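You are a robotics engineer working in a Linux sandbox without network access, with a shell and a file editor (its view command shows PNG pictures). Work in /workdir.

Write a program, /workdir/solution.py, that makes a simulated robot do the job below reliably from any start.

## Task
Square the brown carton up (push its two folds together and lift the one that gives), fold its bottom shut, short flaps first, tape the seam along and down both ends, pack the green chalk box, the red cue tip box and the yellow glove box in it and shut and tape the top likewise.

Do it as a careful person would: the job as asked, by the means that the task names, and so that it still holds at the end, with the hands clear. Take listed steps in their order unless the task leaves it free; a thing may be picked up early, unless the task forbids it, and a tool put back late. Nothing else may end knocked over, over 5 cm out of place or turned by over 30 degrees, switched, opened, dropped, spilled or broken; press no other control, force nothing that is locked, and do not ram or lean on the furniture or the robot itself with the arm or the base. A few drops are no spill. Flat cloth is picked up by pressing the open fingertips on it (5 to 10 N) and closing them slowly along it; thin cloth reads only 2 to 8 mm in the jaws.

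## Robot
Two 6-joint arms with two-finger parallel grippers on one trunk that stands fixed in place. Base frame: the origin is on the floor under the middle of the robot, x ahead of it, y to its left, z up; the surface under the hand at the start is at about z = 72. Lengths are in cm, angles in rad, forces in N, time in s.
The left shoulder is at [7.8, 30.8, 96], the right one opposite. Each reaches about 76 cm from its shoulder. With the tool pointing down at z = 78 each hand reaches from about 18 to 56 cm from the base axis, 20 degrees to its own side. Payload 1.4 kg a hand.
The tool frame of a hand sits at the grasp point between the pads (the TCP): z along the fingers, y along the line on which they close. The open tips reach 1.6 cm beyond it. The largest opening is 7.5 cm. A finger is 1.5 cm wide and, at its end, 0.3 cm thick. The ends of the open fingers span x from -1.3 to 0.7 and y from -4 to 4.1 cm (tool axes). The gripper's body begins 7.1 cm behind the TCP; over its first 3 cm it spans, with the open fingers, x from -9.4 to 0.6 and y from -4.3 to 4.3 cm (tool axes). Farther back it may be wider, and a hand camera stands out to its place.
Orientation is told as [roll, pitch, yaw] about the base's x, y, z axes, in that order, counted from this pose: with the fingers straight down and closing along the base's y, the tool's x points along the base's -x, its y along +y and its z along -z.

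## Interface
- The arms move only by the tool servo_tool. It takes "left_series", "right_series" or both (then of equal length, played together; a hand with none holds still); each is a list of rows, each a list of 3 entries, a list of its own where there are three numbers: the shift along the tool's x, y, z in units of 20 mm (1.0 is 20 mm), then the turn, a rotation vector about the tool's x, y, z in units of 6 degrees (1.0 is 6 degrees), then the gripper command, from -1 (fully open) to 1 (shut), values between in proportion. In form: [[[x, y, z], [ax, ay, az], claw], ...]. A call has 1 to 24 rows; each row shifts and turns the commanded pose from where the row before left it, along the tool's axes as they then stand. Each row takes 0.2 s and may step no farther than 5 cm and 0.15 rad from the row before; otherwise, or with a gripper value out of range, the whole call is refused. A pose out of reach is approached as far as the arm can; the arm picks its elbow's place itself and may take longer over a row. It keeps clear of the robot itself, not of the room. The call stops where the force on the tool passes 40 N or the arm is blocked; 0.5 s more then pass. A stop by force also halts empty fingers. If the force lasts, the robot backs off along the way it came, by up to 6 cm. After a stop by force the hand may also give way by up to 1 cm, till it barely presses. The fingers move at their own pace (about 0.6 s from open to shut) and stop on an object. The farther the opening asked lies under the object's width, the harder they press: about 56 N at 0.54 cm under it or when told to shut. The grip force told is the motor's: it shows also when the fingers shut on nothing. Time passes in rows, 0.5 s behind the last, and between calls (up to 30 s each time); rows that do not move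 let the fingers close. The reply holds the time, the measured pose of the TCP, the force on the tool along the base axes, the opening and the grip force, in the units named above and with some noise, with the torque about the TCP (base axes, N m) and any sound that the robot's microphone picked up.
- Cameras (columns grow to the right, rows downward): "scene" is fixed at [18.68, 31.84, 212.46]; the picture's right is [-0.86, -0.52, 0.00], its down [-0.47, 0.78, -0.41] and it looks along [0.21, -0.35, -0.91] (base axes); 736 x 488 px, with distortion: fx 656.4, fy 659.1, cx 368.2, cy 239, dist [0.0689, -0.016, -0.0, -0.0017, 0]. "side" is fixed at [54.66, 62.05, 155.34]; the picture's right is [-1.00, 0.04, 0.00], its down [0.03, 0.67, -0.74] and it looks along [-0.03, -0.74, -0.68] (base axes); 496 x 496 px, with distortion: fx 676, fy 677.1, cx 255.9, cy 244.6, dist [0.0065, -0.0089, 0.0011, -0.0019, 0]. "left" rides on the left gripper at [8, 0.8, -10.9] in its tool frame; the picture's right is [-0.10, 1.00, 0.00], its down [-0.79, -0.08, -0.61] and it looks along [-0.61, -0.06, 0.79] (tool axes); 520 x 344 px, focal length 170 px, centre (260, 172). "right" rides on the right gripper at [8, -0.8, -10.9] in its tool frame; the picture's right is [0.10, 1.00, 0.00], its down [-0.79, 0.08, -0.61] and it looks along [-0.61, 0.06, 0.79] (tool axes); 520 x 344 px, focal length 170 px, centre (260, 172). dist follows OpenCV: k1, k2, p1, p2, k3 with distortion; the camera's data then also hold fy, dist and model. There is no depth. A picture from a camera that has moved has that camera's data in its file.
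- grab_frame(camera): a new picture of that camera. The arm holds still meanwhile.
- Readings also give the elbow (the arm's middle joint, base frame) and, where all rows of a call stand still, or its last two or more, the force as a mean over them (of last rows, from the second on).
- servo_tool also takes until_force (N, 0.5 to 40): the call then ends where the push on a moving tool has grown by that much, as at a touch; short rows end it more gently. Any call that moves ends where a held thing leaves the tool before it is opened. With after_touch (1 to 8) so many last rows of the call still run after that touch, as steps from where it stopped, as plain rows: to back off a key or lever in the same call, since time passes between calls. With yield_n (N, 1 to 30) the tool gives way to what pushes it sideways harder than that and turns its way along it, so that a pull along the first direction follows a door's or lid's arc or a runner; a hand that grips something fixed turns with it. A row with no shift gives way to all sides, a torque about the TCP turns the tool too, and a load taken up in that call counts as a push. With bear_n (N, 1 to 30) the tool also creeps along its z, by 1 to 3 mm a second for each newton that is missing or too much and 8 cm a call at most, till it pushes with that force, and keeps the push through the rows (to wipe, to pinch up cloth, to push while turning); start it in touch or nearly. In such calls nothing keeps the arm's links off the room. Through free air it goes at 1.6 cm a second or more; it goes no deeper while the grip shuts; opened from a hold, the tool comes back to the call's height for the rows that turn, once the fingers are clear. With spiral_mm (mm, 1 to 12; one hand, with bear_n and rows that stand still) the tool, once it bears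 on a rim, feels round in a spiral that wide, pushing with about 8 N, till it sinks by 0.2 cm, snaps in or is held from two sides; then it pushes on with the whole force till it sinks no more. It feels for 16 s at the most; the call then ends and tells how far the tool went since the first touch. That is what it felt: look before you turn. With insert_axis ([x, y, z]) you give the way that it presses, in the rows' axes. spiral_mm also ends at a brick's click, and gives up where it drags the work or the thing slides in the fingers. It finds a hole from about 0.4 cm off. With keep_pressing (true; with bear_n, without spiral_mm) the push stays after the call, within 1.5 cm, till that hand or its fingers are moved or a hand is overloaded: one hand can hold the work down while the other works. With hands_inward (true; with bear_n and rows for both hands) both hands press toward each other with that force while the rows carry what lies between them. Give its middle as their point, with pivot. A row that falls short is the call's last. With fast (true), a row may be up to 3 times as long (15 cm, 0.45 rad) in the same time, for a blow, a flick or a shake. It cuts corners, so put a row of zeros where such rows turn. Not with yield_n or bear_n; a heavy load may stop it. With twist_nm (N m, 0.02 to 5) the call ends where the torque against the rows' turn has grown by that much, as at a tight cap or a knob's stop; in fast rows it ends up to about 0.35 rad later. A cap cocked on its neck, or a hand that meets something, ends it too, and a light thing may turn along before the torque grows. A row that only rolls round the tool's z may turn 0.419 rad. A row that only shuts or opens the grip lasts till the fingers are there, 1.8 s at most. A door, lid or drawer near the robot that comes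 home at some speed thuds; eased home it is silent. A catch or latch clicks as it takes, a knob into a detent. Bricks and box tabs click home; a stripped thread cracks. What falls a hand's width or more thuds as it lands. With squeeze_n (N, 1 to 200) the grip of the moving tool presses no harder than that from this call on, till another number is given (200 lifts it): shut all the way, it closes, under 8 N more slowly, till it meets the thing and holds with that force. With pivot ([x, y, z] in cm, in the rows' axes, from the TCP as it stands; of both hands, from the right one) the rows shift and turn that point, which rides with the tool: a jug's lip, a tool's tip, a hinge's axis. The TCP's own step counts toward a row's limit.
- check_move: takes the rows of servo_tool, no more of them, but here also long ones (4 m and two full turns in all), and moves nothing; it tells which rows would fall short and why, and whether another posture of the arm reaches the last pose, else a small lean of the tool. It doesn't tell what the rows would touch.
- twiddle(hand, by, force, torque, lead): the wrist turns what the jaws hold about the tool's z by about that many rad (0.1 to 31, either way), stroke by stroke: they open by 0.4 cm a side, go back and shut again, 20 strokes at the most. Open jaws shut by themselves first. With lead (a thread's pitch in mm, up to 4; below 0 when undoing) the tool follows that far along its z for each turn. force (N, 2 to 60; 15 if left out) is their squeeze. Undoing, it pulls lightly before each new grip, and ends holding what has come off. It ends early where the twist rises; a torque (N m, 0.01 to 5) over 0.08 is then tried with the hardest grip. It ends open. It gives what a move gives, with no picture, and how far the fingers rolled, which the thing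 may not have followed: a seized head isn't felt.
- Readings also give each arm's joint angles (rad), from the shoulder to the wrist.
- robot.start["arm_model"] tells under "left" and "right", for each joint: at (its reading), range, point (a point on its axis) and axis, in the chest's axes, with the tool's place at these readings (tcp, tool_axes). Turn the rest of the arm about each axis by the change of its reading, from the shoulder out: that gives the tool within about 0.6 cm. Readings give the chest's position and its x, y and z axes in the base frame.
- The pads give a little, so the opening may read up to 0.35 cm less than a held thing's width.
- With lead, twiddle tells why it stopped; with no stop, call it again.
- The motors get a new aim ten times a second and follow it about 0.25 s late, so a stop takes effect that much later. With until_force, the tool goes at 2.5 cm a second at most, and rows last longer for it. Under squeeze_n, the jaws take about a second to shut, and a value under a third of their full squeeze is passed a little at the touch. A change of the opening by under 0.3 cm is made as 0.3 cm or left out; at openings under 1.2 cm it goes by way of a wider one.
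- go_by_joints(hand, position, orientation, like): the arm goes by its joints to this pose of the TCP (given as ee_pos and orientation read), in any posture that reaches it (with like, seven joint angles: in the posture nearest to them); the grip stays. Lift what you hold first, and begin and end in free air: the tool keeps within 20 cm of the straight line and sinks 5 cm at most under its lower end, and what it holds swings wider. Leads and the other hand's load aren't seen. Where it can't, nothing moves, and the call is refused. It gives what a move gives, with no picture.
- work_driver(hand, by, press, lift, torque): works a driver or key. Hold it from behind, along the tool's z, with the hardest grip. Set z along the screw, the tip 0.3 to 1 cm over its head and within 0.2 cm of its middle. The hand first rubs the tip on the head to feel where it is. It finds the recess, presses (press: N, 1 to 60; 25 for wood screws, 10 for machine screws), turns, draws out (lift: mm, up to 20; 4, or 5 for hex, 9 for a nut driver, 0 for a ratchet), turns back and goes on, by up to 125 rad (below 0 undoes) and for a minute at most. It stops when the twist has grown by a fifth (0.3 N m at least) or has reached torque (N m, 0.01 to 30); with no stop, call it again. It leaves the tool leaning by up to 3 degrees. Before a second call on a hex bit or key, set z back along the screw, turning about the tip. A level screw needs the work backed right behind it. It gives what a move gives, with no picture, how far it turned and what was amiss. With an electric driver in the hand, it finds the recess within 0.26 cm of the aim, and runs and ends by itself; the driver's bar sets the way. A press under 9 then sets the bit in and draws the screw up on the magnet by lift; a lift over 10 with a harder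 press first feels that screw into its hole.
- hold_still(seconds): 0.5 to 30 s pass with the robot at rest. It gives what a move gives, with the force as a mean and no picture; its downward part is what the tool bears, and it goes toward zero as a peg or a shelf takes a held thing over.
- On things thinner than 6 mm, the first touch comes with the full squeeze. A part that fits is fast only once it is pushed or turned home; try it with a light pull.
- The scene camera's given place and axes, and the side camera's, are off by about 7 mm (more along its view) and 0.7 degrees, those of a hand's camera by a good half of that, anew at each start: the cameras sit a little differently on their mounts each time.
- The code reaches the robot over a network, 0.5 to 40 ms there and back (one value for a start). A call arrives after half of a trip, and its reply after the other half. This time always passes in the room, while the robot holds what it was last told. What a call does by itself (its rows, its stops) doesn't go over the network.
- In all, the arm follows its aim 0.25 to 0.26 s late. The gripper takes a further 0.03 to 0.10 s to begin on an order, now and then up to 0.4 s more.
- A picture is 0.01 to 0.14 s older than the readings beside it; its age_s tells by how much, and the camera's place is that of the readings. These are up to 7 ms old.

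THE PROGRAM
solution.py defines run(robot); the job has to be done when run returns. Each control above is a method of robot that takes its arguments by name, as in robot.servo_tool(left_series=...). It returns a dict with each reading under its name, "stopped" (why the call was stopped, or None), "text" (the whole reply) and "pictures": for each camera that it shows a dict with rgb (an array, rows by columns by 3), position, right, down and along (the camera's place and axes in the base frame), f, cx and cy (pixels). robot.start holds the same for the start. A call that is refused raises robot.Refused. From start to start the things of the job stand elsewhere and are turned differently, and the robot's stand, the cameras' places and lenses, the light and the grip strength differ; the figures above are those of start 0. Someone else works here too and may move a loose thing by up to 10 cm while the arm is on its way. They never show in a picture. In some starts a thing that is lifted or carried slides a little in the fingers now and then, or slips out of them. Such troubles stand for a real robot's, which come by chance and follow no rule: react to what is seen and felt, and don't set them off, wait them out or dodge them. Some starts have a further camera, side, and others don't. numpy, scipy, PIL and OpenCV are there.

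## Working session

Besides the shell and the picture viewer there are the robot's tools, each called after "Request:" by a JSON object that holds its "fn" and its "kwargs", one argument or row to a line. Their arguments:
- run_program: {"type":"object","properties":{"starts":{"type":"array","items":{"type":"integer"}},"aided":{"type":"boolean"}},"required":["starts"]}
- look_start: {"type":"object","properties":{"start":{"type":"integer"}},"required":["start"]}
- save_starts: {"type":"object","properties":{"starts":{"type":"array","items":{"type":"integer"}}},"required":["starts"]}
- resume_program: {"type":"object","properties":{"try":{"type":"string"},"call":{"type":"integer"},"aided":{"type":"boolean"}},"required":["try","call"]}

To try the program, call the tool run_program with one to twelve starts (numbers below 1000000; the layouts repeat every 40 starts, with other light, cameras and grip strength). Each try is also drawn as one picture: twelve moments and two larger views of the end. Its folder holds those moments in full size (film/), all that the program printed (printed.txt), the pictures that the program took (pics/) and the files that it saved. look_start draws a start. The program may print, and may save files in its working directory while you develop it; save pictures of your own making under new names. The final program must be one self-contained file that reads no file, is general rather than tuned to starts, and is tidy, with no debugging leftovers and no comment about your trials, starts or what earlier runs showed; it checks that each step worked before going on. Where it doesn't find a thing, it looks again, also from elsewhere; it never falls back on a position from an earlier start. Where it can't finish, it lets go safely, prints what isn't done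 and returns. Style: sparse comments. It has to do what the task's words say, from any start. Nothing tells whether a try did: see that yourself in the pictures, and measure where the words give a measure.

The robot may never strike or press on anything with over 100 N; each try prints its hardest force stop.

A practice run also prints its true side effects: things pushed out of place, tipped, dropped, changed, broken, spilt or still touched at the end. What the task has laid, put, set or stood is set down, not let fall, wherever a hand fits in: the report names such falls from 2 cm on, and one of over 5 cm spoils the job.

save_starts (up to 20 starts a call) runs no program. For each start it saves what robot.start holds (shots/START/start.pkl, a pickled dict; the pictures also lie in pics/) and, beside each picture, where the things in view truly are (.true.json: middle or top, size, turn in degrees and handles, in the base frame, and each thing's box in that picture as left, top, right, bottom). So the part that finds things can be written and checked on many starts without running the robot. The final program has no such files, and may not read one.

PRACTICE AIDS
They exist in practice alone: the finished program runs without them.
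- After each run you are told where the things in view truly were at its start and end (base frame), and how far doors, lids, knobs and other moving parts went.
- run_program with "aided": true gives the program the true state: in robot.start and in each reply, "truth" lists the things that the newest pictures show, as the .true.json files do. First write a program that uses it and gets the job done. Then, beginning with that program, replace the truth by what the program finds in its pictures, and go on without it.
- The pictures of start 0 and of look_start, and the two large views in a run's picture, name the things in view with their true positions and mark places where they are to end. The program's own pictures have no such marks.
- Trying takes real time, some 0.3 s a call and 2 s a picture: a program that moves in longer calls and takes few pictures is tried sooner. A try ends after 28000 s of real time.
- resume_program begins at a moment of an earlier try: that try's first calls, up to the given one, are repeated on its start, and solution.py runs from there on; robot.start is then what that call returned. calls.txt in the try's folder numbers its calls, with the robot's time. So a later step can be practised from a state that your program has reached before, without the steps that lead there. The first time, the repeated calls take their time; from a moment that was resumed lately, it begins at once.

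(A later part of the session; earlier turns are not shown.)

Request:
{"fn": "resume_program", "kwargs": {
  "try": "046_start2",
  "call": 134,
  "aided": true
}}

```text
start 2: the program ran to its end; ended at 342 s after 25 calls; force stops 0; side effects: none; picture: runs/048_start2/film.png
truly, at the start (base frame, cm): brown carton middle [49.1, -1.1, 72.2], turned -135.0 degrees; green chalk box middle [50.1, 25.5, 73.4], turned 30.0 degrees; brown carton inside top [46.0, 2.1, 79.8], turned -135.0 degrees; red cue tip box middle [65.9, 17.1, 73.5], turned -142.0 degrees; yellow glove box middle [70.9, 5.9, 73.7], turned -83.0 degrees; brown carton back bottom flap middle [32.3, -5.4, 73.1], turned to 0.0 degrees (shut 90.0, open 0.0); brown carton left bottom flap middle [45.6, 7.4, 72.8], turned to 0.0 degrees (shut 90.0, open 0.0); brown carton right bottom flap middle [30.1, -8.1, 72.4], turned to -0.0 degrees (shut 90.0, open 0.0); brown carton front bottom flap middle [42.9, 5.2, 72.2], turned to 0.0 degrees (shut 90.0, open 0.0); brown carton back wall middle [38.5, -11.7, 73.1], turned to 178.0 degrees (shut 90.0, open 0.0); red tape gun middle [19.7, -24.6, 74.9], turned -45.0 degrees; brown carton left wall middle [51.6, 1.4, 72.8], turned to 2.0 degrees (shut 90.0, open 0.0); brown carton back top flap middle [44.8, -17.9, 73.1], turned to 0.0 degrees (shut 90.0, open 0.0); brown carton front top flap middle [55.4, -7.3, 72.2], turned to 0.0 degrees (shut 90.0, open 0.0); brown carton left top flap middle [57.6, -4.6, 72.8], turned to 0.0 degrees (shut 90.0, open 0.0)
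truly, at the end (base frame, cm): brown carton middle [43.3, -0.9, 84.6], turned 150.0 degrees; green chalk box middle [50.1, 25.5, 73.4], turned 30.0 degrees; brown carton inside top [39.5, -7.5, 89.1], turned 150.0 degrees; red cue tip box middle [65.9, 17.1, 73.5], turned -142.0 degrees; yellow glove box middle [70.9, 5.9, 73.7], turned -83.0 degrees; brown carton right bottom flap middle [32.6, -3.7, 90.2], turned to 77.2 degrees (shut 90.0, open 0.0); brown carton left bottom flap middle [45.6, -10.9, 89.3], turned to 90.9 degrees (shut 90.0, open 0.0); brown carton right wall middle [29.5, -1.7, 84.6], turned to 87.5 degrees (shut 90.0, open 0.0); brown carton left wall middle [48.8, -13.0, 84.6], turned to 87.5 degrees (shut 90.0, open 0.0); brown carton back bottom flap middle [35.0, -13.8, 93.5], turned to 0.0 degrees (shut 90.0, open 0.0); brown carton front bottom flap middle [43.3, -0.8, 93.5], turned to -0.1 degrees (shut 90.0, open 0.0); brown carton back wall middle [35.0, -13.8, 84.6], turned to 92.5 degrees (shut 90.0, open 0.0); brown carton right top flap middle [29.5, -1.7, 76.2], turned to -0.0 degrees (shut 90.0, open 0.0); brown carton left top flap middle [48.8, -13.0, 76.2], turned to 0.0 degrees (shut 90.0, open 0.0); brown carton back top flap middle [35.1, -13.7, 75.8], turned to 1.3 degrees (shut 90.0, open 0.0); brown carton front top flap middle [43.3, -0.8, 75.8], turned to -0.2 degrees (shut 90.0, open 0.0)
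truly, parts that move: brown carton back bottom flap turns from 90 (shut) to 0 (open) degrees: 0 at the start, 0 to 0 on the way, 0 at the end; brown carton left bottom flap turns from 90 (shut) to 0 (open) degrees: 0 at the start, 0 to 149.8 on the way, 90.9 at the end; brown carton right bottom flap turns from 90 (shut) to 0 (open) degrees: -0 at the start, -0 to 127.2 on the way, 77.2 at the end; brown carton front bottom flap turns from 90 (shut) to 0 (open) degrees: 0 at the start, -0.1 to 0.5 on the way, -0.1 at the end; brown carton back wall turns from 90 (shut) to 0 (open) degrees: 178 at the start, 89.8 to 178 on the way, 92.5 at the end; brown carton left wall turns from 90 (shut) to 0 (open) degrees: 2 at the start, 2 to 90.2 on the way, 87.5 at the end; brown carton back top flap turns from 90 (shut) to 0 (open) degrees: 0 at the start, 0 to 1.7 on the way, 1.3 at the end; brown carton front top flap turns from 90 (shut) to 0 (open) degrees: 0 at the start, -0.2 to 1 on the way, -0.2 at the end
state /workdir/state/203.9_30.51_52.48_-16.79.pkl 0.0
[41 ] t=203.9 [42.9, -0.4, 84.6] 149.0 90 bb=0 bt=1 bw=90 fb=0 ft=1 lb=79 lt=0 lw=90 rb=77 rw=90
shorts (np.float64(1.6861142456531524), (array([0.35, 5.92, 0.51]), array([ 0.4 , 21.33,  0.58]), np.float64(4.552554783659989)))
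travel left room 2.2 (ends 5.3 1.9)
travel right room 3.0 (ends 4.1 3.9)
[42 over] t=213.8 [42.8, -0.5, 84.6] 149.0 90 bb=0 bt=2 bw=90 fb=0 ft=-0 lb=149 lt=0 lw=90 rb=127 rt=-0 rw=90
[43 rest 0.5] t=217.6 [43.0, -0.6, 84.6] 149.0 90 bb=0 bt=1 bw=91 fb=0 ft=-0 lb=86 lt=0 lw=89 rb=77 rt=-0 rw=89
[44 over] t=220.2 [43.1, -0.7, 84.6] 150.0 90 bb=0 bt=1 bw=91 fb=-0 ft=0 lb=147 lt=0 lw=89 rb=127 rt=-0 rw=89
[45 rest 30] t=253.5 [43.2, -0.7, 84.6] 150.0 90 bb=0 bt=1 bw=92 fb=-0 ft=-0 lb=91 lt=0 lw=88 rb=77 rt=-0 rw=88
[46 over] t=256.2 [43.4, -0.9, 84.6] 150.0 90 bb=0 bt=1 bw=92 fb=-0 ft=-0 lb=145 lt=0 lw=88 rb=127 rt=-0 rw=88
[47 rest 30] t=289.8 [43.3, -0.9, 84.6] 150.0 90 bb=0 bt=1 bw=92 fb=-0 ft=-0 lb=91 lt=0 lw=88 rb=78 rt=-0 rw=88
[48 +5] t=295.3 [43.3, -0.9, 84.6] 150.0 90 bb=0 bt=1 bw=92 fb=-0 ft=-0 lb=91 lt=0 lw=88 rb=77 rt=-0 rw=88
[49 +15] t=310.9 [43.3, -0.9, 84.6] 150.0 90 bb=0 bt=1 bw=92 fb=-0 ft=-0 lb=91 lt=0 lw=88 rb=77 rt=-0 rw=88
[50 +30] t=341.4 [43.3, -0.9, 84.6] 150.0 90 bb=0 bt=1 bw=92 fb=-0 ft=-0 lb=91 lt=0 lw=88 rb=77 rt=-0 rw=88
MARK  342.2
```

```bash
cd /workdir; ls; wc -l dev/*.py
```

```text
dev
pics
runs
shots
solution.py
start0
state
tab.py
v
  131 dev/arm.py
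   88 dev/ba.py
   12 dev/clear.py
   32 dev/errfit.py
   31 dev/fake.py
   22 dev/keepfit.py
   44 dev/kin.py
   64 dev/lib.py
   18 dev/mont.py
  106 dev/plan.py
   79 dev/sfm.py
   86 dev/steps.py
   30 dev/util.py
  743 total
```

```bash
cd /workdir; cat dev/kin.py dev/arm.py
```

```text
import numpy as np
from scipy.spatial.transform import Rotation as Rot
A=np.array
def rx(a): c,s=np.cos(a),np.sin(a); return A([[1,0,0],[0,c,-s],[0,s,c]])
def ry(a): c,s=np.cos(a),np.sin(a); return A([[c,0,s],[0,1,0],[-s,0,c]])
def rz(a): c,s=np.cos(a),np.sin(a); return A([[c,-s,0],[s,c,0],[0,0,1]])
DOWN=np.diag([-1.,1,-1]); AHEAD=A([[0,0,1.],[0,1,0],[-1,0,0]])
LO=A([-2.583,-1.536,0.035,-1.536,0.035,-2.059]); HI=A([3.019,2.059,3.054,1.536,3.107,2.059])
SG={'left':-1,'right':1}
FORE=np.hypot(24.5,6); BEND=np.arctan2(6,24.5)
def fk(side,q,links=False):
    g=SG[side]; B=rz(g*q[0]); sh=A([6,-30*g,96.])+B@[2,0,0]
    el=sh+B@ry(q[1])@[0,0,26.4]
    wr=el+B@ry(q[1]+q[2]-np.pi/2)@[24.5,0,6]
    M=B@ry(q[1]+q[2]-np.pi/2+q[3]); W=wr+M@[7.4,0,0]
    R=M@rz(-g*(q[4]-np.pi/2))@rx(g*q[5])@AHEAD
    p=W+R@[4.4,0,16.63]
    return (p,R,sh,el,wr,W) if links else (p,R)
def ik(side,p,R):
    g=SG[side]; W=p-R@[4.4,0,16.63]-[6,-30*g,96]
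    a=np.arctan2(W[1],W[0]); N=rz(-a)@R@AHEAD.T
    yaw=np.arcsin(np.clip(N[1,0],-1,1)); phi=np.arctan2(-N[2,0],N[0,0]); roll=np.arctan2(-N[1,2],N[1,1])
    if phi<-2: phi+=2*np.pi
    r=np.hypot(W[0],W[1])-2-7.4*np.cos(phi); h=W[2]+7.4*np.sin(phi)
    d=np.hypot(r,h); over=d-(26.4+FORE)
    c=np.clip((d*d-26.4**2-FORE**2)/(2*26.4*FORE),-1,1); e=np.arccos(c)
    q2=np.arctan2(r,h)-np.arctan2(FORE*np.sin(e),26.4+FORE*np.cos(e)); q4=e+BEND
    q=A([g*a,q2,q4,phi-q2-q4+np.pi/2,np.pi/2-g*yaw,g*roll])
    return q,min(np.min(q-LO),np.min(HI-q),-over/5)
def ori(o): return rz(o[2])@ry(o[1])@rx(o[0])@DOWN
def rpy(R): return Rot.from_matrix(R@DOWN).as_euler('xyz')
def rv(R): return Rot.from_matrix(R).as_rotvec()
def rm(v): return Rot.from_rotvec(v).as_matrix()
def unit(v): v=np.asarray(v,float); return v/np.linalg.norm(v)
def frame(z,x=None,y=None):
    z=unit(z)
    if x is not None:
        y=unit(np.cross(z,x)); return np.column_stack([np.cross(y,z),y,z])
    x=unit(np.cross(y,z)); return np.column_stack([x,np.cross(z,x),z])
def jac(side,q):
    p,R=fk(side,q); J=np.zeros((6,6))
    for j in range(6):
        p1,R1=fk(side,q+1e-5*np.eye(6)[j]); J[:,j]=np.r_[(p1-p)/100,rv(R1@R.T)]/1e-5
    return J
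import numpy as np, cv2, pickle
from kin import *
np.set_printoptions(precision=2,suppress=True,linewidth=170)
D=np.pi/180; Z=A([0,0,1.]); HANDS=('left','right')
FRIC=A([.42,.9,.65,.7,.6,.6])*D
FRIC2=A([.4,1.0,1.2,1.3,1.2,1.3])*D
KP=A([80,80,80,10,10,10.])
OFF2={'right':A([-0.28,-1.03,0.96,-0.92,-0.35,-1.29])*D,'left':A([0.1,0.65,-0.47,1.88,1.28,-4.3])*D}
def slerp(R0,R1,u): return R0@rm(rv(R0.T@R1)*u)
class Bot:
    def __init__(s,robot,off=OFF2):
        s.r=robot; s.last=dict(robot.start); s.off=off; s.truth={}; s.note(s.last); s.k=0
        s.load={h:(0,np.zeros(3)) for h in HANDS}; s.bias={h:np.zeros(3) for h in HANDS}; s.qc={};s.qd={};s.lean={};s.F={};s.claw={}
        for h in HANDS:
            s.sync(h); s.claw[h]=s.last[h+'_opening'] if s.last[h+'_grip_force']<3 else 0
        import glob
        k=A(s.key().split('_'),float); F=[(abs(A(f.split('/')[-1][:-4].split('_'),float)-k).max(),f) for f in glob.glob('/workdir/state/*.pkl')]
        if s.last['t']>0:
            d,f=min(F); print('state',f,d); assert d<0.5; s.__dict__.update(pickle.load(open(f,'rb')))
    def key(s): return f"{s.last['t']}_{s.last['left_ee_pos'][0]}_{s.last['right_ee_pos'][0]}_{s.last['right_ee_pos'][1]}"
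    def save(s): pickle.dump({k:v for k,v in s.__dict__.items() if k not in('r','last')},open(f"/workdir/state/{s.key()}.pkl",'wb'))
    def mark(s,name=''): s.go(right=[]); print('MARK',name,s.last['t'])
    def sync(s,h):
        s.qc[h]=s.qread(h); s.qd[h]=s.qc[h]+s.off[h]; s.lean[h]=np.zeros(6); s.F[h]=np.zeros(6)
    def note(s,r):
        t=r.get('truth')
        if t:
            for o in (t['things'] if isinstance(t,dict) else t): s.truth[o['name']]=dict(o,t=s.last['t'])
    def qread(s,h): return ik(h,A(s.last[h+'_ee_pos'],float),ori(s.last[h+'_orientation']))[0]
    def pose(s,h): p,R=fk(h,s.qread(h)+s.off[h]); return p+s.bias[h],R
    def goal(s,h): p,R=fk(h,s.qd[h]); return p+s.bias[h],R
    def ik(s,h,p,R): return ik(h,p-s.bias[h],R)
    def play(s,paths,**kw):
        """paths: hand -> list of (q true, opening, wrench)"""
        n=len(next(iter(paths.values())))
        for i in range(0,n,24):
            rows={}
            for h,P in paths.items():
                rows[h]=[]; p,R=fk(h,s.qc[h])
                for q,c,F in P[i:i+24]:
                    s.lean[h]=np.clip(s.lean[h]+(q-s.qd[h])/(0.3*D),-1,1); s.qd[h]=q; s.claw[h]=c; s.F[h]=F
                    w,com=s.load[h]
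                    if w: F=F+np.r_[w*Z,np.cross(fk(h,q)[1]@com/100,w*Z)]
                    s.qc[h]=np.clip(q-s.off[h]+(FRIC2 if w>2 else FRIC)*s.lean[h]+(jac(h,q).T@F/KP if F.any() else 0),LO+.01,HI-.01)
                    p1,R1=fk(h,s.qc[h]); rows[h].append([(R.T@(p1-p)/2).tolist(),(rv(R.T@R1)/(6*D)).tolist(),float(np.clip(1-2*c/7.5,-1,1))]); p,R=p1,R1
            r=s.r.servo_tool(**{h+'_series':v for h,v in rows.items()},**kw); s.last.update(r); s.note(r)
            for k in r:
                if 'sound' in k or 'heard' in k: print('SOUND',r[k])
            if r['stopped']:
                print('STOP',r['stopped'])
                for h in paths: s.sync(h)
            s.save()
            if r['stopped']: break
        return r
    def path(s,left=None,right=None,step=2.5,turn=0.09,n=1,joint=False,**kw):
        """each hand: list of waypoints (p,R,opening,force), None keeps"""
        G={h:g for h,g in (('left',left),('right',right)) if g is not None}; out={h:[] for h in G}
        cur={h:(*s.goal(h),s.claw[h],s.F[h]) for h in G}
        for i in range(max(map(len,G.values()))):
            nxt={}; m=n
            for h,g in G.items():
                w=list(g[i]) if i<len(g) else []; w+=[None]*(4-len(w))
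                if w[3] is not None: w[3]=np.r_[w[3],0,0,0][:6]
                w=nxt[h]=[c if x is None else A(x,float) for x,c in zip(w,cur[h])]
                q,mg=s.ik(h,w[0],w[1])
                if mg<0: print('UNREACHABLE',h,w[0],q,mg)
                if joint:
                    q0=s.ik(h,*cur[h][:2])[0]; P=[fk(h,q0+(q-q0)*k/20) for k in range(21)]
                    m=max(m,20*max(max(np.linalg.norm(a[0]-b[0])/step,np.linalg.norm(rv(a[1].T@b[1]))/turn) for a,b in zip(P,P[1:])))
                else: m=max(m,np.linalg.norm(w[0]-cur[h][0])/step,np.linalg.norm(rv(cur[h][1].T@w[1]))/turn)
                m=max(m,np.linalg.norm(w[3][:3]-cur[h][3][:3])/1.5,np.linalg.norm(w[3][3:]-cur[h][3][3:])/0.3)
            m=int(np.ceil(m-1e-6))
            for h in G:
                a,b=cur[h],nxt[h]; q0,q1=s.ik(h,*a[:2])[0],s.ik(h,*b[:2])[0]
                for u in np.arange(1,m+1)/m:
                    out[h].append((q0+(q1-q0)*u if joint else s.ik(h,a[0]+(b[0]-a[0])*u,slerp(a[1],b[1],u))[0],float(b[2]),a[3]+(b[3]-a[3])*u))
            cur=nxt
        return s.play(out,**kw)
    def go(s,left=None,right=None,**kw): return s.path(None if left is None else [left],None if right is None else [right],**kw)
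    def goq(s,left=None,right=None,**kw): return s.go(left,right,joint=True,step=3.2,**kw)
    def show(s,tag='',hands=HANDS):
        for h in hands:
            p,R=s.pose(h); g=s.goal(h)
            print(f"{tag} {h[0]} at {p} err {p-g[0]} rot {np.round(rv(R@g[1].T)/D,1)} F {s.last[h+'_force']} open {s.last[h+'_opening']}")
    def grab(s,cam,name=None):
        r=s.r.grab_frame(camera=cam); s.note(r); pic=r['pictures'][cam]
        if name is not None: pickle.dump({'pic':dict(pic),'read':{k:v for k,v in s.last.items() if k!='pictures'},'truth':dict(s.truth),'off':s.off},open(f'{name}_{cam}.pkl','wb'))
        return pic
    def snap(s,tag='',cams=('side',)):
        s.k+=1
        for c in cams: s.grab(c,f'{s.k:02d}{tag}')
        s.save(); T={k:o for k,o in s.truth.items() if o['t']==s.last['t']}; c=T.get('brown carton',{})
        print(f"[{s.k} {tag}] t={s.last['t']}",c.get('centre'),c.get('yaw'),c.get('tilt'),' '.join(f"{''.join(w[0] for w in k.split()[2:4])}={o['now']:.0f}" for k,o in sorted(T.items()) if 'now' in o and k.startswith('brown')))
    def low(s,h,pose=None):
        p,R=pose or s.pose(h); w=s.last[h+'_opening']/2+.25
        return min((p+R@[x,y,1.6])[2] for x in(-.9,.6) for y in(-w,w))
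    def touch(s,hands=HANDS,z=72,up=0.4):
        """sink on to a known surface, correct the height, rise again"""
        g={h:s.goal(h) for h in hands}
        s.go(**{h:[g[h][0]-Z*(s.low(h,g[h])-z+1.6)] for h in hands},step=.5)
        for h in hands: d=z-s.low(h); s.bias[h]=s.bias[h]+d*Z; print('touch',h,round(d,2),s.bias[h],s.last[h+'_force'])
        if up is not None:
            g={h:s.goal(h) for h in hands}; s.go(**{h:[g[h][0]-Z*(s.low(h,g[h])-z-up)] for h in hands},step=.7)
def tip(p,R,n=None):
    if n is None: return p-R@[-0.1,0,1.6]
    k=np.clip(4*(unit(n)@R),-1,1); return p-R@[-.15+.75*k[0],.3*k[1],1.6]
def gunpose(b):
    g=b.truth['red tape gun']; return A(g['centre']),rz(g['yaw']*D)
def gunsay(b,tag=''):
    g=b.truth['red tape gun']; print('   gun',tag,g['t'],g['centre'],g['yaw'],g['tilt'],g.get('handles'))
ROLLER=A([14.15,-5.05,0.1])
def gunframe(u,al):
    f=-unit(u); x=np.cos(al*D)*f-np.sin(al*D)*Z; y=np.sin(al*D)*f+np.cos(al*D)*Z
    return np.column_stack([x,y,np.cross(x,y)])
def gunhand(hold,at,u,al):
    G=gunframe(u,al); return [A(at,float)+G@(hold[0]-ROLLER),G@hold[1]]
def guninhand(b,h='right'):
    g=b.truth['red tape gun']; p,R=b.pose(h)
    print('   gun t',g['t'],'centre in tool',R.T@(A(g['centre'])-p),'handle',R.T@(A(g['handles'][0])-p),'tilt',g['tilt'],'yaw',g['yaw'],'grip',b.last[h+'_grip_force'],'open',b.last[h+'_opening'],'M',b.last[h+'_moment'])

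def rollerat(b,h='right'):
    p,R=b.pose(h); G=R@b.hold[1].T; return p+G@(ROLLER-b.hold[0]),G
def gunshow(b,tag=''):
    r,G=rollerat(b); print(f"{tag} roller {r} pitch {np.arctan2(-G[2,0],G[2,1])/D:.1f} lean {np.arcsin(G[2,2])/D:.1f} F {b.last['right_force']} M {b.last['right_moment']} open {b.last['right_opening']}")
def gunforce(w,at,F):
    F=A(F,float); return w+[None,np.r_[F,np.cross((A(at,float)-w[0])/100,F)]]
def standing(b):
    """centre on table, u (to near end), v (to front wall), shear, from truth"""
    c=b.truth['brown carton']; u=rz(c['yaw']*D)@[1,0,0]
    f=A(c['centre']); k=A(b.truth['brown carton back wall']['centre']); m=(f+k)/2; m[2]=72
    return m,u,unit((f-k)*[1,1,0])
```

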